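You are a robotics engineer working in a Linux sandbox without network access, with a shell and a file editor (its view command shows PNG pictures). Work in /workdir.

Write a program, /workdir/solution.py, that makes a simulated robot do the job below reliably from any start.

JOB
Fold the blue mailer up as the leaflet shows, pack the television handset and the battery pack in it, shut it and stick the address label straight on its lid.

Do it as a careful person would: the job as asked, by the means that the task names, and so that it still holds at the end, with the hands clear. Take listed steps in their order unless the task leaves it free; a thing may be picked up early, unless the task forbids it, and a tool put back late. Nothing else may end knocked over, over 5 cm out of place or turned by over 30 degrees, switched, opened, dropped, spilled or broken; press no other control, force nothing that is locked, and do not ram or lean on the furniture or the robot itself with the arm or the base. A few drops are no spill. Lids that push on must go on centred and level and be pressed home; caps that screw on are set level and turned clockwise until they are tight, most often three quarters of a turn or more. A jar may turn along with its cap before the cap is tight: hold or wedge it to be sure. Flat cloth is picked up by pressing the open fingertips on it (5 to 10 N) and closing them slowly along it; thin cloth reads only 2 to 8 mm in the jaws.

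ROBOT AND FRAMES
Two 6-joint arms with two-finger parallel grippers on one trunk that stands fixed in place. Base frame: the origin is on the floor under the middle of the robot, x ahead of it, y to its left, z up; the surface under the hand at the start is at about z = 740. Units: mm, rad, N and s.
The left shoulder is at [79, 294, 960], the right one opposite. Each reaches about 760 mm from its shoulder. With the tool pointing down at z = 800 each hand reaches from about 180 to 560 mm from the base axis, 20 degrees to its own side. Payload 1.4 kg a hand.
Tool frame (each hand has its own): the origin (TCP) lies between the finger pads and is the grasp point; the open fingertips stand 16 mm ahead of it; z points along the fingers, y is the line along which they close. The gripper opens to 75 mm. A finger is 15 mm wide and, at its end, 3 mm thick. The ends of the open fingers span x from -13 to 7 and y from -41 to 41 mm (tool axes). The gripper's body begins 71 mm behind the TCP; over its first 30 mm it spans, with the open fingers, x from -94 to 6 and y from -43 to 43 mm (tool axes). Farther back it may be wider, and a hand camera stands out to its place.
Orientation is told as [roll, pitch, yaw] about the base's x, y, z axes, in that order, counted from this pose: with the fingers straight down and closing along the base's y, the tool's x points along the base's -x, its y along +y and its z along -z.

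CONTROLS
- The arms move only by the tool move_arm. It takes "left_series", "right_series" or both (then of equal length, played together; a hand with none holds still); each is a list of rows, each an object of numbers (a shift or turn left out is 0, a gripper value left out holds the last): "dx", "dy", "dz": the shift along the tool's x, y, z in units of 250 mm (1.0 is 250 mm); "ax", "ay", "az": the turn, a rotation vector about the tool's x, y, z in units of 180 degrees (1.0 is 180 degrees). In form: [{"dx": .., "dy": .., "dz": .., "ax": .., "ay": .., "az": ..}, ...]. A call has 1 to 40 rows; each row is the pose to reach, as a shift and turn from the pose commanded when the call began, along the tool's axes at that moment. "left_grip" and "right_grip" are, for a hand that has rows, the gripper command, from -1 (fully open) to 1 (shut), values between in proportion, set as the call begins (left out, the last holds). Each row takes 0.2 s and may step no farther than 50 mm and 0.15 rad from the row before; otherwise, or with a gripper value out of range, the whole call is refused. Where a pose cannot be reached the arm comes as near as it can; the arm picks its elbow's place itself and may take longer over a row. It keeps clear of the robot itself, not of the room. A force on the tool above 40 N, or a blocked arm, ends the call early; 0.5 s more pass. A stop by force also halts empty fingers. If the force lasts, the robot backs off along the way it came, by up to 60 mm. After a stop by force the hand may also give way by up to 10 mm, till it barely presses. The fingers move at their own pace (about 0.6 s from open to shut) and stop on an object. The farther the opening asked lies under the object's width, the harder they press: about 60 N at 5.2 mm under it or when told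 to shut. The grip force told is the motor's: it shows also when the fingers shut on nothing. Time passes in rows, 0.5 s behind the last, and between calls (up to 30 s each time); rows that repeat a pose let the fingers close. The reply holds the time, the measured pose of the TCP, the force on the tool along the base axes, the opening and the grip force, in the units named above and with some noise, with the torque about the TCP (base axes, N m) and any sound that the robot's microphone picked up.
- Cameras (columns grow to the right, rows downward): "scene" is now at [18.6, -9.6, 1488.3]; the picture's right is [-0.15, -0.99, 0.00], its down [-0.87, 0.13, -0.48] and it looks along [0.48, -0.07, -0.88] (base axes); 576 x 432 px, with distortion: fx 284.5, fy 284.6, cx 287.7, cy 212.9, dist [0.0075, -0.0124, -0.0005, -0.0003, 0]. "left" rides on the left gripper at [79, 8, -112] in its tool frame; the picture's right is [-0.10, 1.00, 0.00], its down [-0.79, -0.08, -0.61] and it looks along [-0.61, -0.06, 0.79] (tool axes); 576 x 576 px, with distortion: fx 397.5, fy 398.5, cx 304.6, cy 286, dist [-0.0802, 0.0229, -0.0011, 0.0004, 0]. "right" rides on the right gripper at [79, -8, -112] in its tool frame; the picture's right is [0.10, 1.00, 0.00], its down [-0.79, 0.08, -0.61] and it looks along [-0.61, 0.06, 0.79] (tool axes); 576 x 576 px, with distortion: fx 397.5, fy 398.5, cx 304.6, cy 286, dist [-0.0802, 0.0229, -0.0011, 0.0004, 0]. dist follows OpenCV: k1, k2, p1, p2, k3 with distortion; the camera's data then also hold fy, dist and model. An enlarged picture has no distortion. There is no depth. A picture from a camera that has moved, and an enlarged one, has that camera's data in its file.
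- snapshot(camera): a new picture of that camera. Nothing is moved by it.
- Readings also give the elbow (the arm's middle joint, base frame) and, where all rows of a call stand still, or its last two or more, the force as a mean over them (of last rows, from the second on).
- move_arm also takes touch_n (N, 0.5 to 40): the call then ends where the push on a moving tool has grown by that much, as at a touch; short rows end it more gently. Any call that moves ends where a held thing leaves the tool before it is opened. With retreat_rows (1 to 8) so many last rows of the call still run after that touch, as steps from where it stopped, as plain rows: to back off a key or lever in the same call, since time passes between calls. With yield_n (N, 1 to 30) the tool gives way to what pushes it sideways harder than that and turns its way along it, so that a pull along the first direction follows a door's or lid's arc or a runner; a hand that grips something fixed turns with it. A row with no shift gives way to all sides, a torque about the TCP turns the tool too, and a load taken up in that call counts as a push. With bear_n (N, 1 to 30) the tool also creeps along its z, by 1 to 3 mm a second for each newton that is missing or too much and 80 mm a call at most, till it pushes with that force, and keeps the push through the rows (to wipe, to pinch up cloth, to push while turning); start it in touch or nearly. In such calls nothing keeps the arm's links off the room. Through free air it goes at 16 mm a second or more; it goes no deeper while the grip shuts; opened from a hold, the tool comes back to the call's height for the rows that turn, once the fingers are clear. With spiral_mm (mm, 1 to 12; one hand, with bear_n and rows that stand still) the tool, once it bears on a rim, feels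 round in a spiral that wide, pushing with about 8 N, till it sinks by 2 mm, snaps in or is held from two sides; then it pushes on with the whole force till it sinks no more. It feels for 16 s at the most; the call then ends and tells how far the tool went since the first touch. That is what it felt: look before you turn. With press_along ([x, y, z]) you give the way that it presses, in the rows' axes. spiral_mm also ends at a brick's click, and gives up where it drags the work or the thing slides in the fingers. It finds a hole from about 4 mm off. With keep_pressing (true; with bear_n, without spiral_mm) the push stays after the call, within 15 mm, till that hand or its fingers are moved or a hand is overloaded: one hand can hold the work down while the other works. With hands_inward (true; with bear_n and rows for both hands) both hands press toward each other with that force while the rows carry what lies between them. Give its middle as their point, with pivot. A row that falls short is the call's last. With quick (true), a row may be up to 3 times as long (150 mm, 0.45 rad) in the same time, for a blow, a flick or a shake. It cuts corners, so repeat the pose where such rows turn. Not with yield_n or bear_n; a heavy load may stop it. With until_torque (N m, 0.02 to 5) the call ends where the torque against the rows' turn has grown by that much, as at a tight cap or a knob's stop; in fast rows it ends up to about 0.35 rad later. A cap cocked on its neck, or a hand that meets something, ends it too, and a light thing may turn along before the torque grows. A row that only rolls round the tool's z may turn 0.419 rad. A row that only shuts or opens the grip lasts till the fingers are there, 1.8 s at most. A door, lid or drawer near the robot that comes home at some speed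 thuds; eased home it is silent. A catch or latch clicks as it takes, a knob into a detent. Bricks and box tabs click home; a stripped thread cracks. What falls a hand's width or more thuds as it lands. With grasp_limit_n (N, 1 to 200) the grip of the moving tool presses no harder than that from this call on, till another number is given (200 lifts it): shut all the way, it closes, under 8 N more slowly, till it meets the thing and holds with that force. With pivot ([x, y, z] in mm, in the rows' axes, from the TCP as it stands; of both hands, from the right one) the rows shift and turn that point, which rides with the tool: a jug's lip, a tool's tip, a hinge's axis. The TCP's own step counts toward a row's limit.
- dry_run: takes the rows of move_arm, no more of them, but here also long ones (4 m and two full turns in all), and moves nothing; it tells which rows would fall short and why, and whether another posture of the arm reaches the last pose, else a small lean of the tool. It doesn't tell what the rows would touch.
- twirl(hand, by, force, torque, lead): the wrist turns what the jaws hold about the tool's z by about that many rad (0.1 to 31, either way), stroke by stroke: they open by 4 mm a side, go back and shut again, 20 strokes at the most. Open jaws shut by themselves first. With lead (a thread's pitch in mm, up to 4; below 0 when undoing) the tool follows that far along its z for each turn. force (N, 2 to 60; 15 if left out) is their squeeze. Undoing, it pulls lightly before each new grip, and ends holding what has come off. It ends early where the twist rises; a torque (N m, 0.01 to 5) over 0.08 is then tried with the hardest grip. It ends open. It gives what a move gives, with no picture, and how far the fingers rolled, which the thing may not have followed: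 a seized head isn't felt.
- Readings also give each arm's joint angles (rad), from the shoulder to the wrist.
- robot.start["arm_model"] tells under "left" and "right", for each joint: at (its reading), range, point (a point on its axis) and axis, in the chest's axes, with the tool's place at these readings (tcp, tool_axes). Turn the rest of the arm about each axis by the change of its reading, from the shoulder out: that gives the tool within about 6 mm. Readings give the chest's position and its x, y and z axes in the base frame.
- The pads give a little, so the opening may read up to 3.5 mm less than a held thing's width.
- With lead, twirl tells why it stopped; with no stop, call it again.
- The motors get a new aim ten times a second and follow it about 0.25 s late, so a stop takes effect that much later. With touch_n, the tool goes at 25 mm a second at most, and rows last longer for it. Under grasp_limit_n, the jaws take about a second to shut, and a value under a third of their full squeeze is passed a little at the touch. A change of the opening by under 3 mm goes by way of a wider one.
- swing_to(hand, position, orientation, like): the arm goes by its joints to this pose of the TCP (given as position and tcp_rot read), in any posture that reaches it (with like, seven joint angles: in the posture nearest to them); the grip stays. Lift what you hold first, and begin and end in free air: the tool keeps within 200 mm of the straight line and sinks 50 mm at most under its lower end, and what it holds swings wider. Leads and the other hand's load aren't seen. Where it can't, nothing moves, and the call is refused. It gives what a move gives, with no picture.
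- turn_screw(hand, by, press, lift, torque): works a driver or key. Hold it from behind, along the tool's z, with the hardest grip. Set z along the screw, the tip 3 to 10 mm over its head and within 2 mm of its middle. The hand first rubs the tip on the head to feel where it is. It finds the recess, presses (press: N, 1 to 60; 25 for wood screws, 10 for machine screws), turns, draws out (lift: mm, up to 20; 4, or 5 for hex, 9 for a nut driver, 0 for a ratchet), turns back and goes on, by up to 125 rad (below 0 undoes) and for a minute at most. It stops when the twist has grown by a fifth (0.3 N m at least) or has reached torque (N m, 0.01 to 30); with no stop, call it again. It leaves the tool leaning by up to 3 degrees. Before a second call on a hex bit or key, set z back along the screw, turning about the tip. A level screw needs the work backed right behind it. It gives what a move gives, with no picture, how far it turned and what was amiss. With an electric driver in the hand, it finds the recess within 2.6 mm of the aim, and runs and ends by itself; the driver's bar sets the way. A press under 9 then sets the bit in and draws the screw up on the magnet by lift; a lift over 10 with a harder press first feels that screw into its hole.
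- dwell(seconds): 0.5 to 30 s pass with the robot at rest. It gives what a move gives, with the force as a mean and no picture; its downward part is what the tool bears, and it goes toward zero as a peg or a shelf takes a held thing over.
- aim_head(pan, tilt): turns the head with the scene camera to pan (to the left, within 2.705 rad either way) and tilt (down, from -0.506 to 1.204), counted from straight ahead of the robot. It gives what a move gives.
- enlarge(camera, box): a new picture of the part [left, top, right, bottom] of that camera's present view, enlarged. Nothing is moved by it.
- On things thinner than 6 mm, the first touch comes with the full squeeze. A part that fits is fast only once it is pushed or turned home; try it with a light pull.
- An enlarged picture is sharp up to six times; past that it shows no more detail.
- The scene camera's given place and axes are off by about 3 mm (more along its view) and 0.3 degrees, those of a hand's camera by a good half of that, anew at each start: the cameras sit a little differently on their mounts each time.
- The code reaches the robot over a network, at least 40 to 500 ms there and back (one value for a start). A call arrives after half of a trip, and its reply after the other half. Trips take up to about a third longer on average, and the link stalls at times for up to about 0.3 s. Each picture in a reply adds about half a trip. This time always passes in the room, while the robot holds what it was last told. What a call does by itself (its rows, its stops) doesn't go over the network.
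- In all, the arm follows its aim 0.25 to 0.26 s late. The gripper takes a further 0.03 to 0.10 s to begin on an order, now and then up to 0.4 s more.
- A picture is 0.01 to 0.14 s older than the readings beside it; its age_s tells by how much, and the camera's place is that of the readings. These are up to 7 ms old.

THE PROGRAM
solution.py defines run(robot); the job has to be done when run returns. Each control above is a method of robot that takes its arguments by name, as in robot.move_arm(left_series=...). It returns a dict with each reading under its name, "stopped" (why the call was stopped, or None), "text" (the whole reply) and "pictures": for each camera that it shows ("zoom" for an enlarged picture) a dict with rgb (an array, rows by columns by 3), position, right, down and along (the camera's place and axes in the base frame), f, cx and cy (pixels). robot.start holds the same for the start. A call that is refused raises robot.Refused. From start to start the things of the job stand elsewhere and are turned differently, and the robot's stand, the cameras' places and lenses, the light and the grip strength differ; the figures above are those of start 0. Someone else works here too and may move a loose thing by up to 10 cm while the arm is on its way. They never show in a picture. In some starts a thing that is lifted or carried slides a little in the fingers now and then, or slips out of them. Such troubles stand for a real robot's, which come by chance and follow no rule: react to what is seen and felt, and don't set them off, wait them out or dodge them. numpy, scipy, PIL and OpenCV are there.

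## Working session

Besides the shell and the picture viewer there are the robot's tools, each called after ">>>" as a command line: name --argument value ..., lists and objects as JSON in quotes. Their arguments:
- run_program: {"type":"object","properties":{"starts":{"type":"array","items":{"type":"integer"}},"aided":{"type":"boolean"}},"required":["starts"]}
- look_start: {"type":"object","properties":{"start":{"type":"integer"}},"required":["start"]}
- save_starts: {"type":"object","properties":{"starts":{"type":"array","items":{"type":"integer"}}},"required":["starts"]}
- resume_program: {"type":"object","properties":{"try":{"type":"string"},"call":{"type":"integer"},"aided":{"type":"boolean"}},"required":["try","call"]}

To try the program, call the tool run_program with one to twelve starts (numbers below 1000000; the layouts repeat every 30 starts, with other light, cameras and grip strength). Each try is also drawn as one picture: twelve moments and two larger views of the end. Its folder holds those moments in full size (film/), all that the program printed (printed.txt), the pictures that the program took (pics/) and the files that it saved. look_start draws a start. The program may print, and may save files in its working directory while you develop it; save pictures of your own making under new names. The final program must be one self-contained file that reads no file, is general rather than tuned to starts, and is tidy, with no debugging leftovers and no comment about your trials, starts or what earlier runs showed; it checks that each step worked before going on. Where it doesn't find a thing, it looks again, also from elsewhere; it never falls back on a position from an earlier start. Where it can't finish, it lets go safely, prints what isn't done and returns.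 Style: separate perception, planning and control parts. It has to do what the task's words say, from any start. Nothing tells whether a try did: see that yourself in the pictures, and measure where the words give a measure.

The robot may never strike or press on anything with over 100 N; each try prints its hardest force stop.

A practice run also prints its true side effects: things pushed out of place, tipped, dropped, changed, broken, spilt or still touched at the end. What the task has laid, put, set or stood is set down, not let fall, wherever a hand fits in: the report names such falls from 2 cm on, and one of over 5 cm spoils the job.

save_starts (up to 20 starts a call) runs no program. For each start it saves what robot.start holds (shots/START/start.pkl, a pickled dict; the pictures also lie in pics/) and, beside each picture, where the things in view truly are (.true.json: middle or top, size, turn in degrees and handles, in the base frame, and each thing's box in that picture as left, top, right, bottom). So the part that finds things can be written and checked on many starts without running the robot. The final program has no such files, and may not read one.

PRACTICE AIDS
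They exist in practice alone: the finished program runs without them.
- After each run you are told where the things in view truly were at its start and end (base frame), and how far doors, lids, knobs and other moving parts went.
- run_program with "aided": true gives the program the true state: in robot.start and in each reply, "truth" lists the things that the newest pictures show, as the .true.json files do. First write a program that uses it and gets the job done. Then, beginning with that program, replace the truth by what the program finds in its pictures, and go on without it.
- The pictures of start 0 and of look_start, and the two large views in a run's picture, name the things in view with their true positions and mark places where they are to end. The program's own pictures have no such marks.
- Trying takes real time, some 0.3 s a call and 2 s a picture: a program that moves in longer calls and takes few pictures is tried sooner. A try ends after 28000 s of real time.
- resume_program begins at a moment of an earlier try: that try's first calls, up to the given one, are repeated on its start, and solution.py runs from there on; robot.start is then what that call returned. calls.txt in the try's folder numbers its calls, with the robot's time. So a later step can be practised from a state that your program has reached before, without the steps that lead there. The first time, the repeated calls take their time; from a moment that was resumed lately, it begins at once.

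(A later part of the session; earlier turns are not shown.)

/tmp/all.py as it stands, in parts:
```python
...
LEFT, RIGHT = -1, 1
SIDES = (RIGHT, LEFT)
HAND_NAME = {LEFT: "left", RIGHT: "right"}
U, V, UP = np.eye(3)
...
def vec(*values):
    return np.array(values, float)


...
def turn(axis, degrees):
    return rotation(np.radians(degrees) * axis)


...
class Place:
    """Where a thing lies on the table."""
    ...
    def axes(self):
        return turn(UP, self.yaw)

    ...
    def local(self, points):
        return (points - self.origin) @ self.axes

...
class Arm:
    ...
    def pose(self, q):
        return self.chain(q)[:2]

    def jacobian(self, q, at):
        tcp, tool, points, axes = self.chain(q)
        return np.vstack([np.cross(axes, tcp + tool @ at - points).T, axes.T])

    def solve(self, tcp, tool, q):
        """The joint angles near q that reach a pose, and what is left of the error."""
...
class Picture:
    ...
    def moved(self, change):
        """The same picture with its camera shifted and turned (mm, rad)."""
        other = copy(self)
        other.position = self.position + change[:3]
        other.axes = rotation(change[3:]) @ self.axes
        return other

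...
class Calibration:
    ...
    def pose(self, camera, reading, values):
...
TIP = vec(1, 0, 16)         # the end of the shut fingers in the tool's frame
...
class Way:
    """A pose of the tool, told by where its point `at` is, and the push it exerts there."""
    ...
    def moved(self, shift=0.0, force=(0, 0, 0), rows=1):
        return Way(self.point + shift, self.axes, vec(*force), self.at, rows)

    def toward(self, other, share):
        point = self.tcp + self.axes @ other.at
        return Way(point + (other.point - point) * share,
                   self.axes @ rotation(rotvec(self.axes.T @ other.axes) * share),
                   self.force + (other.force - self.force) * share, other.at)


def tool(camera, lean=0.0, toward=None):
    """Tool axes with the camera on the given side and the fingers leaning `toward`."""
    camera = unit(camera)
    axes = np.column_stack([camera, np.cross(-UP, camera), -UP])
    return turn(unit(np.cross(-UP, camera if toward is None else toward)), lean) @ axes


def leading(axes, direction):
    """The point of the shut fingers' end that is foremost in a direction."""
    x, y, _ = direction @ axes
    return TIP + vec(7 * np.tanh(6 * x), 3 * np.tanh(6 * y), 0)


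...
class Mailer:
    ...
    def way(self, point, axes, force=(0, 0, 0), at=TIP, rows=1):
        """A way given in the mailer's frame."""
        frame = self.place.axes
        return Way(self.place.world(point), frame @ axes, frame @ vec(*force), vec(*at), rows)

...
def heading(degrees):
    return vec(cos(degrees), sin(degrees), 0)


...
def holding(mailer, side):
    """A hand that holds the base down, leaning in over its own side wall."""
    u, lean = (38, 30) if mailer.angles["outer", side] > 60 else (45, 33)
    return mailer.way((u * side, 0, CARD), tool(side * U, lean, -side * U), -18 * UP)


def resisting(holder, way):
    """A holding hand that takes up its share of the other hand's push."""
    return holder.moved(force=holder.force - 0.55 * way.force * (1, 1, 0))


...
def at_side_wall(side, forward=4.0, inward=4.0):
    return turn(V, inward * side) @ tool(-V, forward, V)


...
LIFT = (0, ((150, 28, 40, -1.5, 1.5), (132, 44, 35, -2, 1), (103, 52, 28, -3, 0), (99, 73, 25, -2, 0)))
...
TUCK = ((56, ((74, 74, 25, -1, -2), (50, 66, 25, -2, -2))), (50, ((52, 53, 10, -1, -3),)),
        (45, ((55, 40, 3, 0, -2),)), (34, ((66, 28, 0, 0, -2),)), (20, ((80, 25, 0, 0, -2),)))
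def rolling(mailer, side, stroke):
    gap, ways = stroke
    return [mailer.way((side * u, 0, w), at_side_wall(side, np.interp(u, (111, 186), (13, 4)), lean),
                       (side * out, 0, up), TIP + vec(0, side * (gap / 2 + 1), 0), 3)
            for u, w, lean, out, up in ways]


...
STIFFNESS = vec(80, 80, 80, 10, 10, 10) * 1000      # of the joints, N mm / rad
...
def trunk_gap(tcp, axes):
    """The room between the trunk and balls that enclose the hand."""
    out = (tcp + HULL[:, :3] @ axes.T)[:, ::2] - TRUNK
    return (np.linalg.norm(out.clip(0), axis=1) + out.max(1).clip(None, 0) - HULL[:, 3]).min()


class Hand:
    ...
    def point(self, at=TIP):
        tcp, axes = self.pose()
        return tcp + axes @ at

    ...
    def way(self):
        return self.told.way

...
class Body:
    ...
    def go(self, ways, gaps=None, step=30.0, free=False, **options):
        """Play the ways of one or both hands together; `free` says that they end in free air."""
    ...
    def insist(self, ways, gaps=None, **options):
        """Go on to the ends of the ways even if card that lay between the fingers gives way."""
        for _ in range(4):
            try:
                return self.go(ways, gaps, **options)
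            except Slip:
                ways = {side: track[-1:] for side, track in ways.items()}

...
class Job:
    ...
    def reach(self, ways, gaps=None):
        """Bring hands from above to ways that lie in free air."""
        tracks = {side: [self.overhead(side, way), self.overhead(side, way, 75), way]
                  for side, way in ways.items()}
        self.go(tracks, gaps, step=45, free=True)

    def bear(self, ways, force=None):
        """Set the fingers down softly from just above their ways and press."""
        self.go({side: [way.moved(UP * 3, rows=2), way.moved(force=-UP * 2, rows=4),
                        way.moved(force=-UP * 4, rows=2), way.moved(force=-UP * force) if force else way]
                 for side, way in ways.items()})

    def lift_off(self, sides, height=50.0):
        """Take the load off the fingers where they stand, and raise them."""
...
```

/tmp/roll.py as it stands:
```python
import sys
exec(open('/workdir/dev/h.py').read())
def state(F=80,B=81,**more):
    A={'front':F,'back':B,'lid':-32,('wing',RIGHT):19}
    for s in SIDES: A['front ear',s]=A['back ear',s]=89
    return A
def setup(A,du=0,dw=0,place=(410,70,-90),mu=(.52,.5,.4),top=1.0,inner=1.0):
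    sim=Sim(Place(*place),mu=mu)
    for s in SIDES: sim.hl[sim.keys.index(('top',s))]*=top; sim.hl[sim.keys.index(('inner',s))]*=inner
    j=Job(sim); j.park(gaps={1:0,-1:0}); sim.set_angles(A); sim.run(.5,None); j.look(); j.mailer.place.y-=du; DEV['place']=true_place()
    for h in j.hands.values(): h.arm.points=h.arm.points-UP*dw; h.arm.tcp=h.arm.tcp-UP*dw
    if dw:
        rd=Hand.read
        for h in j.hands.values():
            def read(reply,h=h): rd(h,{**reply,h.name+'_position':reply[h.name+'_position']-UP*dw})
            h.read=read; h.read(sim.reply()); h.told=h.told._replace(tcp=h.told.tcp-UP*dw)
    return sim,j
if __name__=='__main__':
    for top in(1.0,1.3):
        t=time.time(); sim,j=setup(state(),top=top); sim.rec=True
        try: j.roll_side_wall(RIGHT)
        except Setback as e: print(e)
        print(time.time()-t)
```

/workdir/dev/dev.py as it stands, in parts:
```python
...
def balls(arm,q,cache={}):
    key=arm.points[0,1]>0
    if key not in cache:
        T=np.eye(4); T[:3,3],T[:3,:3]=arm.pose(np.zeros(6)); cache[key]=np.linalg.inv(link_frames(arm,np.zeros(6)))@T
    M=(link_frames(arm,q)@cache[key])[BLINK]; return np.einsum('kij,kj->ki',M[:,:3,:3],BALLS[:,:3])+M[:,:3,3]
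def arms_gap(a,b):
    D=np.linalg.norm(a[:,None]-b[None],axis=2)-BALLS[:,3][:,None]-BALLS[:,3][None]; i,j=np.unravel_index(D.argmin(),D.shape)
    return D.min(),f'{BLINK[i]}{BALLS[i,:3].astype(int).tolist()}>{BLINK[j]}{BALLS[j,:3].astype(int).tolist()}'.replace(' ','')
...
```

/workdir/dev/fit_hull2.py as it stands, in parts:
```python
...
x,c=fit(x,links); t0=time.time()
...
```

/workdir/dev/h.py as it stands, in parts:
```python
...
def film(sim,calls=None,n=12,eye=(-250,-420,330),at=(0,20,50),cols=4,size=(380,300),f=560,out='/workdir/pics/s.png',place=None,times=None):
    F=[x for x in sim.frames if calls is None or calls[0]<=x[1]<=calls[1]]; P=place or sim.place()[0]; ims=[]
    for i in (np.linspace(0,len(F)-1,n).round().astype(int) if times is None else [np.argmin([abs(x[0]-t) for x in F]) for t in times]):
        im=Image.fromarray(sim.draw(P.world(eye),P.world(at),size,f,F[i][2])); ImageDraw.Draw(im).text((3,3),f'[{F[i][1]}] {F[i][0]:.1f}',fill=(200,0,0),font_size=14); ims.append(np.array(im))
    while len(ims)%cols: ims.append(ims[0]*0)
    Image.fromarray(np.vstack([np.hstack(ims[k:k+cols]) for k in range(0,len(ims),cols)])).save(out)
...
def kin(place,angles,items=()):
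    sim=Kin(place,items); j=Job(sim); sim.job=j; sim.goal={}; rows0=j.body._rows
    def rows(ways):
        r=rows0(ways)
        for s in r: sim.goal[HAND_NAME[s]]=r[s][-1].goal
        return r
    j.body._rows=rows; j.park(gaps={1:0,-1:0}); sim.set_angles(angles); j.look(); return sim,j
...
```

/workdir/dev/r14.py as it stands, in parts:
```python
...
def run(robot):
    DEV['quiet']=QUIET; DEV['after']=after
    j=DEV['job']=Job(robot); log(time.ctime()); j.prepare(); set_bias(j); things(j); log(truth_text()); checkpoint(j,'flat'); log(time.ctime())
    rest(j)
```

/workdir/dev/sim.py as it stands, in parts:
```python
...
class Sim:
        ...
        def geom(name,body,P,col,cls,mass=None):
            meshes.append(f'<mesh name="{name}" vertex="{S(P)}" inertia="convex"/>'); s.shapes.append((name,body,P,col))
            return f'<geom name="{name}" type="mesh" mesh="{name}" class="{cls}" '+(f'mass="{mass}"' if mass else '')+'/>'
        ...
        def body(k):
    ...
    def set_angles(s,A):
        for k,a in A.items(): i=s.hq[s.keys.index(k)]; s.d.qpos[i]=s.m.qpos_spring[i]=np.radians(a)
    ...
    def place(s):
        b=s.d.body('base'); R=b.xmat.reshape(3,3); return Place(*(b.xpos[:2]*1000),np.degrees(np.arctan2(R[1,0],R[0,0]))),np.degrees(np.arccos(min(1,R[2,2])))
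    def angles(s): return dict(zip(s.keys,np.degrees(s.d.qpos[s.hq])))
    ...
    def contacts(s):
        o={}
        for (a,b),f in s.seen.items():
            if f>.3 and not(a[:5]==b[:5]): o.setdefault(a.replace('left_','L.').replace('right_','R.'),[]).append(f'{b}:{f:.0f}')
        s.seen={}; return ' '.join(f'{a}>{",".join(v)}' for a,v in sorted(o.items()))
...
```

```bash
cd /workdir; cat > /tmp/press.py <<'E'
exec(open('/tmp/roll.py').read().split("if __name__")[0])
def log(*a): pass
import itertools
def dist(sim,A,B):
    m,d=sim.m,sim.d; best=(99,'')
    for a in A:
        for b in B:
            x=mujoco.mj_geomDistance(m,d,m.geom(a).id,m.geom(b).id,.06,None)*1000
            if x<best[0]: best=(round(x),a+'>'+b)
    return best
def cmdq(h,way):
    joints,start=h.arm.home,Way(*h.arm.pose(h.arm.home),at=np.zeros(3))
    for share in(.3,.6,1):
        st=start.toward(way,share); joints,e=h.arm.solve(st.tcp,st.axes,joints)
    J=h.arm.jacobian(joints,way.at); return joints,joints+J[:3].T@way.force/STIFFNESS,e
def room(h,q): return np.degrees(np.minimum(q-h.arm.low,h.arm.high-q).min())
res={}
for side in SIDES:
  for x in(398,422):
    A=state(F=84,B=84); A.update({('outer',side):90,('top',side):70,('inner',side):110})
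    if side==LEFT: A.update({('outer',RIGHT):90,('top',RIGHT):84,('inner',RIGHT):96})
    sim,j=kin(Place(x,70,-90),A); m=j.mailer; G=[s[0] for s in sim.shapes]
    W,Hn=HAND_NAME[side],HAND_NAME[-side]; card=[g for g in('lid','flap','wingR','wingL','back','front')]
    for f in(1,-1): sim.d.qpos[sim.m.joint(f'{W}f{f}').qposadr[0]]=.0045
    for phi,vt in((13,-20),(25,-14),(35,-8),(42,0)):
        pin=m.way((95*side,vt,26),at_side_wall(side,phi,0),(0,0,-3)); q1,c1,e1=cmdq(j.hands[side],pin); sim.d.qpos[sim.jq[W]]=q1
        opts=[('flat',l,sk,v) for l in(50,58,66,74) for sk in(0,15,30) for v in(22,36)]+[('hold',l,sk,v) for l in(40,50) for sk in(0,-15,15) for v in(28,42)]
        for o in opts:
            k,l,sk,v=o
            ax=turn(UP,side*sk)@(tool(-V,l,side*U) if k=='flat' else tool(-side*U,l,side*U))
            at=TIP+(vec(0,4.4*side,-7.5) if k=='flat' else 0)
            pr=m.way((94*side,v,65),ax,(0,0,-14),at); q2,c2,e2=cmdq(j.hands[-side],pr); sim.d.qpos[sim.jq[Hn]]=q2; mujoco.mj_kinematics(sim.m,sim.d)
            qq={side:c1,-side:c2}; ag=arms_gap(*(balls(j.hands[s].arm,qq[s]) for s in(LEFT,RIGHT)))[0]
            hh=dist(sim,[g for g in G if g.startswith(W)],[g for g in G if g.startswith(Hn)])
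            hc=dist(sim,[g for g in G if g.startswith(Hn)],card); pc=dist(sim,[g for g in G if g.startswith(W)],card)
            r=(min(room(j.hands[side],c1)-e1,trunk_gap(pin.tcp,pin.axes)),min(room(j.hands[-side],c2),room(j.hands[-side],q2))-e2,ag,hh[0],hc[0],pc[0])
            res.setdefault((phi,vt)+o,[]).append((r,hh[1],hc[1],pc[1]))
sc=lambda v: min(min(r[0][0]*3,r[0][1]*3,r[0][2],r[0][3],r[0][4]+5,r[0][5]+5) for r in v)
for k,v in sorted(res.items(),key=lambda kv:-sc(kv[1]))[:14]: print(k,np.min([r[0] for r in v],0).round(),v[0][1:])
E
time python3 /tmp/press.py
```

```text
(42, 0, 'flat', 58, 30, 36) [ 31.  37.   5. -11. -12.  12.] ('right_body>left_body', 'left_body>lid', 'right_f+3>front')
(42, 0, 'flat', 50, 30, 36) [ 31.  39.  -4. -12.  -8.  12.] ('right_body>left_body', 'left_f+3>lid', 'right_f+3>front')
(42, 0, 'flat', 66, 30, 36) [ 31.  35.  21.  -9. -19.  12.] ('right_body>left_f-3', 'left_body>lid', 'right_f+3>front')
(35, -8, 'flat', 58, 30, 36) [ 36.  37.  16. -15. -12.   0.] ('right_body>left_body', 'left_body>lid', 'right_f+3>front')
(35, -8, 'flat', 66, 30, 36) [ 36.  35.  20. -15. -19.   0.] ('right_body>left_f-3', 'left_body>lid', 'right_f+3>front')
(42, 0, 'flat', 50, 15, 22) [ 31.  51.  17. -14. -20.  12.] ('right_body>left_body', 'left_f+3>lid', 'right_f+3>front')
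(35, -8, 'flat', 74, 30, 36) [ 36.  19.  19. -14. -22.   0.] ('right_body>left_f-3', 'left_body>lid', 'right_f+3>front')
(42, 0, 'flat', 58, 30, 22) [ 31.  37.  -3. -17.  -1.  12.] ('right_body>left_f-3', 'left_f+3>back', 'right_f+3>front')
(42, 0, 'flat', 74, 30, 22) [ 31.  17.  16. -17. -18.  12.] ('right_body>left_f-3', 'left_body>back', 'right_f+3>front')
(42, 0, 'flat', 74, 30, 36) [ 31.  19.  18.  -9. -22.  12.] ('right_body>left_f-3', 'left_body>lid', 'right_f+3>front')
(35, -8, 'flat', 50, 30, 36) [ 36.  39.  -6. -18.  -8.   0.] ('right_body>left_body', 'left_f+3>lid', 'right_f+3>front')
(42, 0, 'flat', 58, 15, 22) [ 31.  47.  23. -13. -23.  12.] ('right_body>left_f-3', 'left_body>lid', 'right_f+3>front')
(42, 0, 'flat', 66, 30, 22) [ 31.  33.  21. -19. -15.  12.] ('right_body>left_f-3', 'left_body>lid', 'right_f+3>front')
(35, -8, 'flat', 50, 15, 22) [ 36.  51.  13. -20. -20.   0.] ('right_body>left_body', 'left_f+3>lid', 'right_f+3>front')
real	0m3.289s
user	0m3.354s
sys	0m0.060s
```

```bash
cd /workdir; cat > /tmp/press2.py <<'E'
exec(open('/tmp/press.py').read().split("res={}")[0])
S_=[]
for side,x in((RIGHT,398),(LEFT,422),(RIGHT,422),(LEFT,398)):
    A=state(F=84,B=84); A.update({('outer',side):90,('top',side):70,('inner',side):110})
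    if side==LEFT: A.update({('outer',RIGHT):90,('top',RIGHT):84,('inner',RIGHT):96})
    sim,j=kin(Place(x,70,-90),A); W=HAND_NAME[side]
    for f in(1,-1): sim.d.qpos[sim.m.joint(f'{W}f{f}').qposadr[0]]=.0045
    S_.append((side,sim,j))
def ev(p,cases):
    phi,vt,cam,l,tow,v=p; out=[]
    for side,sim,j in cases:
        m=j.mailer; G=[s[0] for s in sim.shapes]; W,Hn=HAND_NAME[side],HAND_NAME[-side]; card=['lid','flap','wingR','wingL','back','front']+(['outerR','topR'] if side==LEFT else [])
        pin=m.way((95*side,vt,28),at_side_wall(side,phi,0),(0,0,-3)); q1,c1,e1=cmdq(j.hands[side],pin); sim.d.qpos[sim.jq[W]]=q1
        H=lambda a: heading(a)*(side,1,1)
        ax=tool(H(cam),l,H(tow)); pr=m.way((96*side,v,64),ax,(0,0,-14),leading(ax,-UP)); q2,c2,e2=cmdq(j.hands[-side],pr); sim.d.qpos[sim.jq[Hn]]=q2; mujoco.mj_kinematics(sim.m,sim.d)
        qq={side:c1,-side:c2}; ag=arms_gap(*(balls(j.hands[s].arm,qq[s]) for s in(LEFT,RIGHT)))[0]
        hh=dist(sim,[g for g in G if g.startswith(W)],[g for g in G if g.startswith(Hn)])
        hc=dist(sim,[g for g in G if g.startswith(Hn)],card); pc=dist(sim,[g for g in G if g.startswith(W)],card)
        tg=min(trunk_gap(*j.hands[s].arm.pose(qq[s])) for s in SIDES)
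        out.append((min(room(j.hands[side],c1)-e1,tg),min(room(j.hands[-side],c2),room(j.hands[-side],q2))-e2,ag,hh[0],hc[0],pc[0]))
    r=np.min(out,0); return min(r[0]*3,r[1]*3,r[2],r[3],r[4]+3,r[5]+3),r,(hh[1],hc[1],pc[1])
rng=np.random.default_rng(0); R=[]
for i in range(2500):
    phi=rng.uniform(0,50); v=rng.uniform(-42,42)
    p=vec(phi,rng.uniform(-25,30),rng.uniform(-200,100),rng.uniform(25,80),rng.uniform(-40,70),v); R.append((ev(p,S_[:1])[0],p))
R.sort(key=lambda r:-r[0])
for s,p in R[:9]:
    b=ev(p,S_[:2])[0]
    for k in range(150):
        q=p+rng.normal(size=6)*(4,4,8,4,6,4)*rng.uniform(.2,1); q[5]=np.clip(q[5],-42,42); c=ev(q,S_[:2])[0]
        if c>b: p,b=q,c
    print(p.round(),*ev(p,S_))
E
time python3 /tmp/press2.py
```

```text
[  10.   -2. -114.   80.   33.  -10.] 0.0 [25.   0.5 27.5  0.  -3.   0. ] ('left_body>right_f-2', 'right_wrist2>front', 'left_wrist2>flap')
[  13.   13. -100.   76.   44.   -1.] 0.0 [11.3  7.6 30.5  0.   0.  -2. ] ('left_f+3>right_f+0', 'right_body>front', 'left_body>lid')
[  13.   12. -124.   76.   37.  -13.] 0.0 [19.7  8.2 35.7  0.   0.  -1. ] ('left_body>right_f+1', 'right_f-2>lid', 'left_wrist2>flap')
[  27.   17. -117.   77.   28.  -26.] 0.0 [18.5  8.6 30.6  0.   0.   0. ] ('left_stick>right_f+1', 'right_cam>front', 'left_f-1>lid')
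[ 50. -19. -77.  38. -26. -29.] -8.0 [20.4 17.5 14.9 -8.  -7.  -5. ] ('left_wrist2>right_cam', 'right_motor>wingL', 'left_f-2>front')
[ 37. -27. -55.  53.  -8. -22.] -1.0 [23.6 28.3 32.2 -1.  -4.  -3. ] ('left_f-2>right_f-0', 'right_body>lid', 'left_f-2>front')
[ 57. -15. -69.  45. -12. -14.] -2.0 [16.6 44.4 23.3  0.  -3.  -5. ] ('left_wrist2>right_stick', 'right_body>lid', 'left_f-2>front')
[   4.  -21. -126.   70.   23.  -20.] 0.0 [38.7 28.  15.2  0.   3.   0. ] ('left_body>right_f-3', 'right_wrist2>front', 'left_f-0>front')
[  6.  -7. -92.  73.  29. -34.] 0.0 [ 4.8 14.3 28.2  0.  -3.  -2. ] ('left_motor>right_f+3', 'right_body>front', 'left_body>wingL')
real	0m52.941s
user	0m52.819s
sys	0m0.079s
```

```bash
cd /workdir; cat > /tmp/roll3.py <<'E'
exec(open('/tmp/roll.py').read().split("if __name__")[0])
def log(*a): pass
def ang(sim,s=RIGHT): A=sim.angles(); return '/'.join(f"{A[k,s]:.0f}" for k in('outer','top','inner'))
def play(j,sim,strokes,side=RIGHT,show=True):
    o=''; holder=holding(j.mailer,-side)
    for st in strokes:
        W=rolling(j.mailer,side,st)
        j.body.insist({side:W,-side:[resisting(holder,w) for w in W]},{side:st[0]},step=10); o+=' '+ang(sim,side)
    return o
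def start(top,du,dw,mu=.6,F=80):
    sim,j=setup(state(F=F),du,dw,top=top,mu=(mu,.5,.4)); side=RIGHT; m=j.mailer
    weak=top>1.1; sim.set_angles({('outer',side):0,('top',side):3 if weak else 14,('inner',side):18 if weak else 4}); sim.run(.2,None)
    holder=holding(m,-side); j.reach({side:m.way((215,0,6),at_side_wall(side,4,43)).moved(U*0+m.place.axes@U*25),-side:holder.moved(UP*14)},{1:0,-1:0}); j.bear({-side:holder})
    play(j,sim,[(0,((200,6,43,0,0),(175,14,43,-2.5,0),(161,12,43,-3,0))),LIFT]); return sim,j
CASES=((.85,0,0),(1.3,0,0),(1.3,3,3),(1.3,-3,-3),(1.3,3,-3),(1.3,-3,3),(1,3,4),(1,-3,-4))
if __name__=='__main__':
  FORK=((56,((74,74,25,-1,-2),(54,68,35,-2,-2))),(30,((78,68,45,-2.5,-2),)),(10,((92,68,45,-3,-2),(91,66,45,-3,-7))),(17,((89,62,45,-6,-15),(89,62,45,-6,-15),(88,63,45,-3,-3))),(56,((54,62,30,-2.5,-2),)))
  for top,du,dw in CASES:
    sim,j=start(top,du,dw); o=f'{top} {du} {dw}: '+ang(sim)
    o+=play(j,sim,FORK)+' |'+play(j,sim,TUCK[1:]); p=sim.place(); print(o,f' box {p[0].x:.0f} {p[0].y:.0f} {p[0].yaw:.0f}',flush=True)
E
python3 /tmp/roll3.py
```

```text
0.85 0 0: 89/22/7 91/66/17 89/72/13 91/63/8 94/72/8 91/74/16 | 90/86/22 89/92/29 89/95/46 90/98/63  box 415 73 -89
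1.3 0 0: 91/7/22 93/21/63 86/15/93 88/4/134 87/9/129 85/9/97 | 82/12/111 85/13/118 88/16/130 90/21/140  box 412 71 -89
1.3 3 3: 88/7/25 93/21/57 92/13/56 92/12/48 93/20/57 92/21/67 | 91/25/80 91/26/94 88/25/117 90/24/134  box 414 71 -89
1.3 -3 -3: 92/5/18 124/8/19 111/6/20 101/3/18 91/3/18 122/3/18 | 121/3/18 119/3/18 108/4/18 106/5/19  box 412 73 -90
1.3 3 -3: 90/5/19 93/29/59 84/24/94 87/7/131 86/15/124 80/16/98 | 82/18/108 85/20/115 88/23/126 90/25/138  box 414 71 -88
1.3 -3 3: 91/7/24 93/19/64 90/12/85 88/5/133 88/8/131 87/8/95 | 83/11/110 85/12/118 88/14/130 90/19/140  box 412 72 -90
1 3 4: 86/23/8 93/57/18 91/48/9 89/49/6 94/56/6 92/66/16 | 91/79/20 90/87/27 88/91/46 89/93/66  box 413 71 -90
1 -3 -4: 92/15/4 123/24/5 111/20/5 102/14/4 91/14/4 123/14/4 | 121/14/4 121/14/4 107/14/4 106/17/6  box 412 73 -90
```

```bash
cd /workdir; cat > /tmp/roll4.py <<'E'
exec(open('/tmp/roll3.py').read().split("if __name__")[0])
from multiprocessing import Pool
def one(a):
    w0,curl,(top,du,dw)=a
    global LIFT
    LIFT = (0, ((150, 28, 40, -1.5, 1.5), (132, 44, 35, -2, 1), (106, 54, 28, -2.5, 0), (102, 68, 25, -2, 1), (97, w0, 25, -2, 0.5)))
    sim,j=start(top,du,dw); o=f'{top} {du} {dw}: '+ang(sim); mx=[0,0,0]
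    run=sim.run
    def rn(T,path):
        run(T,path); A=sim.angles()
        for i,k in enumerate(('outer','top','inner')): mx[i]=max(mx[i],A[k,RIGHT])
    sim.run=rn
    o+=play(j,sim,[(0,(w,)) for w in curl] if V_ else [(0,curl)]); p=sim.place()
    return o+f' box {p[0].x:.0f} {p[0].y:.0f} tip {j.mailer.place.local(j.hands[RIGHT].point()).round()[::2]}'
V_=True
if __name__=='__main__':
  with Pool(2) as P:
    for w0,curl in((77,((94,76,25,-4.5,-3),(90,74,20,-5.5,-7),(86,68,12,-4.5,-11),(84,62,5,-3.5,-15))),):
        print(w0,curl); print('\n'.join(P.map(one,[(w0,curl,c) for c in CASES])))
E
time python3 /tmp/roll4.py
```

```text
Traceback (most recent call last):
  File "/tmp/roll4.py", line 1, in <module>
    exec(open('/tmp/roll3.py').read().split("if __name__")[0])
    ~~~~^^^^^^^^^^^^^^^^^^^^^^^^^^^^^^^^^^^^^^^^^^^^^^^^^^^^^^
  File "<string>", line 1
    exec(open('/tmp/roll.py').read().split("
                                           ^
SyntaxError: unterminated string literal (detected at line 1)

real	0m0.048s
user	0m0.031s
sys	0m0.006s
```

```bash
cd /workdir; sed -i "1s/.*/exec(open('\/tmp\/roll3.py').read().rsplit('\\\\nif __name__',1)[0])/" /tmp/roll4.py; head -1 /tmp/roll4.py; time python3 /tmp/roll4.py
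```

```text
exec(open('/tmp/roll3.py').read().rsplit('\nif __name__',1)[0])
77 ((94, 76, 25, -4.5, -3), (90, 74, 20, -5.5, -7), (86, 68, 12, -4.5, -11), (84, 62, 5, -3.5, -15))
0.85 0 0: 88/25/9 91/31/11 92/50/15 92/84/19 88/92/58 box 411 72 tip [70. 35.]
1.3 0 0: 90/8/26 92/12/33 94/19/44 94/57/48 87/74/77 box 410 70 tip [71. 34.]
1.3 3 3: 87/8/27 91/10/31 92/18/45 92/38/62 86/53/94 box 411 70 tip [69. 36.]
1.3 -3 -3: 92/6/20 95/9/22 107/9/22 120/9/21 127/9/18 box 412 71 tip [63. 59.]
1.3 3 -3: 90/7/23 93/11/30 98/17/38 111/16/36 124/15/30 box 414 71 tip [51. 63.]
1.3 -3 3: 90/8/27 92/12/34 93/19/46 93/40/64 86/47/98 box 410 70 tip [71. 34.]
1 3 4: 85/24/9 89/28/12 92/41/18 89/79/19 88/90/51 box 411 70 tip [68. 39.]
1 -3 -4: 92/21/6 94/30/10 104/35/11 116/37/11 121/38/11 box 412 70 tip [60. 63.]
real	0m8.731s
user	0m16.229s
sys	0m0.197s
```

```bash
cd /workdir; cat > /tmp/roll5.py <<'E'
exec(open('/tmp/roll.py').read().rsplit('\nif __name__',1)[0])
from multiprocessing import Pool
NEAR_={}
def log(*a):
    if str(a[0]).strip()=='NEAR':
        for k,v in a[1].items(): NEAR_[k]=min(NEAR_.get(k,99),v[0])
def ang(sim,s): A=sim.angles(); return ' '+'/'.join(f"{A[k,s]:.0f}" for k in('outer','top','inner'))
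LIFT = (0, ((150, 28, 40, -1.5, 1.5), (132, 44, 35, -2, 1), (106, 54, 28, -2.5, 0), (102, 70, 25, -2, 1), (96, 80, 25, -2, 0.5)))
STRADDLE=(50,((76,78,30,-1.5,-1.5),(62,68,40,-2.5,-2)))
BEND=(30,((79,62,48,-2.5,-3),(79,52,48,-2,-5)))
def on_ridge(m,side,press): return rolling(m,side,(14,((90,62,50,-4-press/12,-press),)))[0]
def tucking(m,side,u,w,out,down):
    ax=at_side_wall(-side,18,42); return m.way((side*u,-8,w),ax,(side*out,0,-down),leading(ax,side*U),3)
def start(side,top,du,dw,x=410,mu=.58,F=80):
    A=state(F=F)
    if side==LEFT: A.update({('outer',RIGHT):90,('top',RIGHT):90,('inner',RIGHT):90})
    sim,j=setup(A,du*side,dw,place=(x,70,-90),top=top,mu=(mu,.5,.4)); m=j.mailer
    weak=top>1.1; sim.set_angles({('outer',side):0,('top',side):3 if weak else 14,('inner',side):18 if weak else 4}); sim.run(.2,None)
    holder=holding(m,-side).moved(force=-15*UP); j.reach({side:m.way((240*side,0,6),at_side_wall(side,4,43)),-side:holder.moved(UP*14)},{1:0,-1:0}); j.bear({-side:holder})
    for st in[(0,((200,6,43,0,0),(175,14,43,-2.5,0),(161,12,43,-3,0))),LIFT]: j.body.insist({side:rolling(m,side,st)},{side:st[0]},step=10)
    sim.clicked={RIGHT} if side==LEFT else set(); j.body.clicks=0; sim.heard=0
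    return sim,j
def one(c,rec=False):
    NEAR_.clear(); side=c[0]; sim,j=start(*c); m=j.mailer; o=f'{c}:'+ang(sim,side); go=j.body.insist; sim.rec=rec; sim.contacts()
    try:
        for st in(STRADDLE,BEND): go({side:rolling(m,side,st)},{side:st[0]},step=10); o+=ang(sim,side)
        j.lift_off([-side],30)
        go({-side:[tucking(m,side,10,62,0,0),tucking(m,side,44,48,0,0),tucking(m,side,58,32,1.5,1.5),tucking(m,side,70,22,2.5,1)]},step=15); o+=' h'+ang(sim,side)
        go({side:[on_ridge(m,side,3)],-side:[tucking(m,side,74,20,2.5,1)]},{side:14}); o+=ang(sim,side)
        go({side:[on_ridge(m,side,4),on_ridge(m,side,6)],-side:[tucking(m,side,84,17,4,1),tucking(m,side,91,16,6,1)]}); o+=ang(sim,side)
        go({side:[on_ridge(m,side,p) for p in(11,16)]}); o+=ang(sim,side)
    except Setback as e: o+=str(e)
    p=sim.place(); C=[x for x in sim.contacts().split() if any(k in x for k in('front:','back:','lid','wing','left','right','table')) or not x[2]=='f']
    o+=f' clicks {j.body.clicks} box {p[0].x:.0f} {p[0].y:.0f} {p[0].yaw:.0f} {NEAR_} '+' '.join(C)[:120]
    return (o,sim) if rec else o
CASES=((1,.85,0,0),(1,1.3,0,0),(-1,1.3,3,3),(1,1.3,-3,-3,398),(-1,1.3,3,-3,422),(1,1.3,-3,3,422),(-1,1,3,4,398),(-1,1,-3,-4))
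if __name__=='__main__':
  with Pool(2) as P: print('\n'.join(P.map(one,CASES)))
E
time python3 /tmp/roll5.py
```

```text
(1, 0.85, 0, 0): 86/27/9 90/65/15 91/85/16 h 89/99/57 88/101/61 88/97/67 88/97/68 clicks 0 box 423 64 -94 {} 
(1, 1.3, 0, 0): 88/8/27 93/17/56 95/18/76 h 90/17/138 90/18/140 90/32/140 90/34/140 clicks 0 box 419 64 -94 {} 
(-1, 1.3, 3, 3): 82/9/28 91/17/56 88/19/88 h 88/16/133 88/9/140 88/10/140 88/9/140 clicks 0 box 419 86 -91 {} 
(1, 1.3, -3, -3, 398): 92/8/26 95/17/62 94/17/104 h 90/16/139 90/23/140 91/39/140 90/39/140 clicks 0 box 411 72 -94 {} 
(-1, 1.3, 3, -3, 422): 84/8/25 92/21/60 83/21/110 h 88/20/129 88/8/140 88/10/140 88/9/140 clicks 0 box 436 84 -91 {} 
(1, 1.3, -3, 3, 422): 89/9/28 94/17/51 100/16/56 h 83/15/111 90/13/140 90/18/140 90/17/140 clicks 0 box 435 67 -100 {} 
(-1, 1, 3, 4, 398): 81/25/10 88/57/18 84/88/17 h 88/100/50 88/109/39 88/114/36 88/116/41 clicks 0 box 406 83 -89 {} 
(-1, 1, -3, -4): 88/23/8 92/66/17 88/95/22 h 88/104/55 88/112/43 88/116/42 88/116/42 clicks 0 box 423 74 -91 {} 
real	0m11.155s
user	0m21.461s
sys	0m0.105s
```

```bash
cd /workdir; cat > /tmp/f5.py <<'E'
exec(open('/tmp/roll5.py').read().rsplit('\nif __name__',1)[0])
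o,sim=one((1,.85,0,0),True); print(o); print([(k,round(v,1)) for k,v in sim.seen.items()])
film(sim,n=12,eye=(20,-420,170),at=(50,0,50),size=(330,250),f=620,place=Place(410,70,-90))
E
python3 /tmp/f5.py
```

```text
(1, 0.85, 0, 0): 86/27/9 90/65/15 91/85/16 h 89/99/57 88/101/61 88/97/67 88/97/68 clicks 0 box 423 64 -94 {} 
[]
```

View /workdir/pics/s.png

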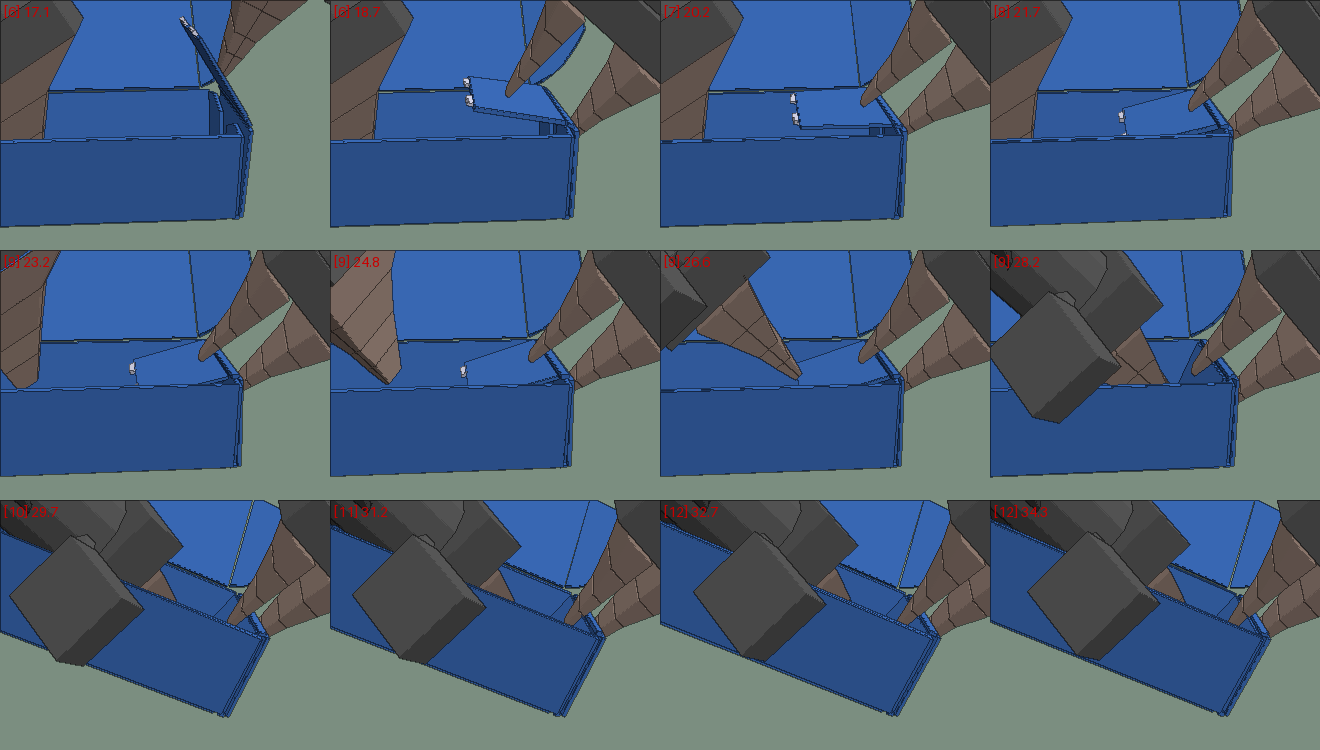

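```bash
cd /workdir; python3 - <<'E'
s=open('/tmp/roll5.py').read()
s=s.replace("BEND=(30,((79,62,48,-2.5,-3),(79,52,48,-2,-5)))","BEND=(28,((80,62,48,-3,-3),(80,54,48,-3,-7),(80,52,48,-3,-10)))")
a=s.index("        go({-side:[tucking(m,side,10"); b=s.index("    except Setback")
s=s[:a]+'''        W=j.hands[side].way
        go({-side:[tucking(m,side,10,62,0,0),tucking(m,side,42,44,0,0)]},step=15)
        go({-side:[tucking(m,side,56,28,1.5,1.5),tucking(m,side,70,17,2.5,1)],side:[W.moved(force=m.place.axes@(-4*side,0,-10))]},step=10); o+=' h'+ang(sim,side)
        go({side:[on_ridge(m,side,8)],-side:[tucking(m,side,76,14,3,1)]},{side:14}); o+=ang(sim,side)
        go({side:[on_ridge(m,side,8),on_ridge(m,side,8)],-side:[tucking(m,side,84,12,4.5,1),tucking(m,side,91,12,7,1)]}); o+=ang(sim,side)
        go({side:[on_ridge(m,side,p) for p in(12,18)]}); o+=ang(sim,side)
'''+s[b:]
s=s.replace("-4-press/12","-4.5-press/10")
s=s.replace("p=sim.place(); C=","p=sim.place(); o+=f' tilt {p[1]:.0f}'; C=")
open('/tmp/roll5.py','w').write(s)
E
time python3 /tmp/roll5.py
```

```text
(1, 0.85, 0, 0): 86/27/9 90/65/15 90/94/33 h 88/110/49 88/114/45 88/113/46 88/114/45 tilt 9 clicks 0 box 427 58 -90 {} 
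(1, 1.3, 0, 0): 88/8/27 93/17/56 92/25/103 h 90/24/136 90/27/140 91/39/140 90/39/140 tilt 23 clicks 0 box 424 69 -95 {} 
(-1, 1.3, 3, 3): 82/9/28 91/17/56 84/23/113 h 87/19/128 88/11/140 89/12/140 89/12/140 tilt 12 clicks 0 box 422 89 -89 {} 
(1, 1.3, -3, -3, 398): 92/8/26 95/17/62 94/17/109 h 92/20/139 90/29/140 90/39/140 90/39/140 tilt 22 clicks 0 box 412 73 -94 {} 
(-1, 1.3, 3, -3, 422): 84/8/25 92/21/60 85/22/114 h 87/19/129 88/10/140 89/12/140 88/12/140 tilt 12 clicks 0 box 437 87 -90 {'arms': 7} 
(1, 1.3, -3, 3, 422): 89/9/28 94/17/51 100/22/74 h 92/21/135 90/27/140 91/39/140 90/39/140 tilt 23 clicks 0 box 434 71 -94 {} 
(-1, 1, 3, 4, 398): 81/25/10 88/57/18 85/91/23 h 88/107/52 88/116/34 88/116/42 88/116/41 tilt 8 clicks 0 box 407 81 -88 {} 
(-1, 1, -3, -4): 88/23/8 92/66/17 87/97/37 h 88/110/49 88/116/41 88/116/42 88/115/43 tilt 4 clicks 0 box 422 75 -92 {'arms': 6} 
real	0m12.939s
user	0m23.:00s
sys	0m0.086s
```

```bash
cd /workdir; cat > /tmp/roll6.py <<'E'
exec(open('/tmp/roll5.py').read().rsplit('\ndef one',1)[0])
LIFT = (0, ((150, 28, 40, -1.5, 1.5), (132, 44, 37, -2, 1), (108, 54, 37, -2.5, 0), (103, 72, 42, -2, 1), (94, 84, 50, -2, 0.5)))
def iron(m,side,u,w,lean,out,down,rows=3):
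    return m.way((side*u,0,w),at_side_wall(side,10,lean),(side*out,0,-down),TIP+vec(0,-side*7.5,-26),rows)
def one(c,rec=False):
    NEAR_.clear(); side=c[0]; sim,j=start(*c); m=j.mailer; o=f'{c}:'+ang(sim,side); go=j.body.insist; sim.rec=rec; sim.contacts(); holder=j.hands[-side].way
    try:
        for W in (rolling(m,side,(0,((80,82,62,-2.5,-1),(69,73,74,-2.5,-2)))),[iron(m,side,95,66,82,-3.5,4)],[iron(m,side,94,64,82,-4.5,12),iron(m,side,94,63,80,-6,23,6)]):
            go({side:W,-side:[resisting(holder,w) for w in W]},step=10); o+=ang(sim,side)
        W=[iron(m,side,96,68,80,-2,2),iron(m,side,125,85,65,0,0)]; go({side:W,-side:[holder]},step=15); o+=' free'+ang(sim,side)
        for st in(REGAIN,*TUCK): go({side:rolling(m,side,st)},{side:st[0]},step=12); o+=ang(sim,side)
    except Setback as e: o+=str(e)
    p=sim.place(); o+=f' tilt {p[1]:.0f}'; C=[x for x in sim.contacts().split() if any(k in x for k in('front:','back:','lid','wing','left','right','table')) or not x[2]=='f']
    o+=f' box {p[0].x:.0f} {p[0].y:.0f} {p[0].yaw:.0f} {NEAR_} '+' '.join(C)[:120]
    return (o,sim) if rec else o
REGAIN=(62,((140,112,45,0,0),(134,74,40,0,0),(92,80,40,-1,0),(54,80,38,-2.5,0)))
TUCK = ((56, ((50, 66, 25, -2, -2),)),)+TUCK[1:]
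CASES=((1,.85,0,0),(1,1.3,0,0),(-1,1.3,3,3),(1,1.3,-3,-3,398),(-1,1.3,3,-3,422),(1,1.4,-3,3,422),(-1,1,3,4,398),(-1,1,-3,-4))
if __name__=='__main__':
  with Pool(2) as P: print('\n'.join(P.map(one,CASES)))
E
time python3 /tmp/roll6.py
```

```text
(1, 0.85, 0, 0): 82/28/10 90/61/14 91/59/12 87/85/11 free 61/63/10 91/55/8 90/73/14 89/87/19 89/91/30 89/94/47 89/97/64 tilt 0 box 412 73 -89 {} 
(1, 1.3, 0, 0): 85/9/29 93/20/52 93/20/53 92/57/37 free 65/36/39 92/31/34 92/43/47 92/51/57 91/57/66 90/57/87 89/54/107 tilt 0 box 416 70 -89 {} 
(-1, 1.3, 3, 3): 78/10/32 91/17/45 91/18/63 91/83/32 free 53/44/35 80/43/34 78/54/45 78/63/53 83/68/60 86/76/68 87/81/81 tilt 0 box 418 63 -92 {} 
(1, 1.3, -3, -3, 398): 91/8/27 100/24/42 100/23/39 96/49/38 free 74/33/33 95/6/15 107/9/6 108/19/7 109/23/4 123/13/-10 129/22/-41 tilt 0 box 406 70 -88 {} 
(-1, 1.3, 3, -3, 422): 82/10/29 94/18/42 93/26/51 94/85/23 free 58/48/28 78/52/32 78/64/41 82/72/48 85/78/54 87/84/65 88/87/79 tilt 0 box 435 61 -93 {} 
(1, 1.4, -3, 3, 422): 85/9/29 92/16/56 93/15/62 93/50/45 free 65/29/45 92/25/38 92/35/52 92/42/64 92/46/73 91/47/93 90/43/117 tilt 0 box 425 71 -90 {} 
(-1, 1, 3, 4, 398): 79/26/10 91/42/16 91/59/17 91/92/5 free 60/58/8 83/61/9 84/76/13 85/89/17 87/96/23 87/97/42 88/99/62 tilt 0 box 405 64 -92 {} 
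(-1, 1, -3, -4): 85/27/10 93/60/16 92/70/15 93/89/6 free 64/63/9 91/30/-0 94/56/-23 91/79/-32 43/116/-9 21/130/-2 -0/140/-4 tilt 0 box 426 57 -93 {} 
real	0m14.039s
user	0m25.981s
sys	0m0.119s
```

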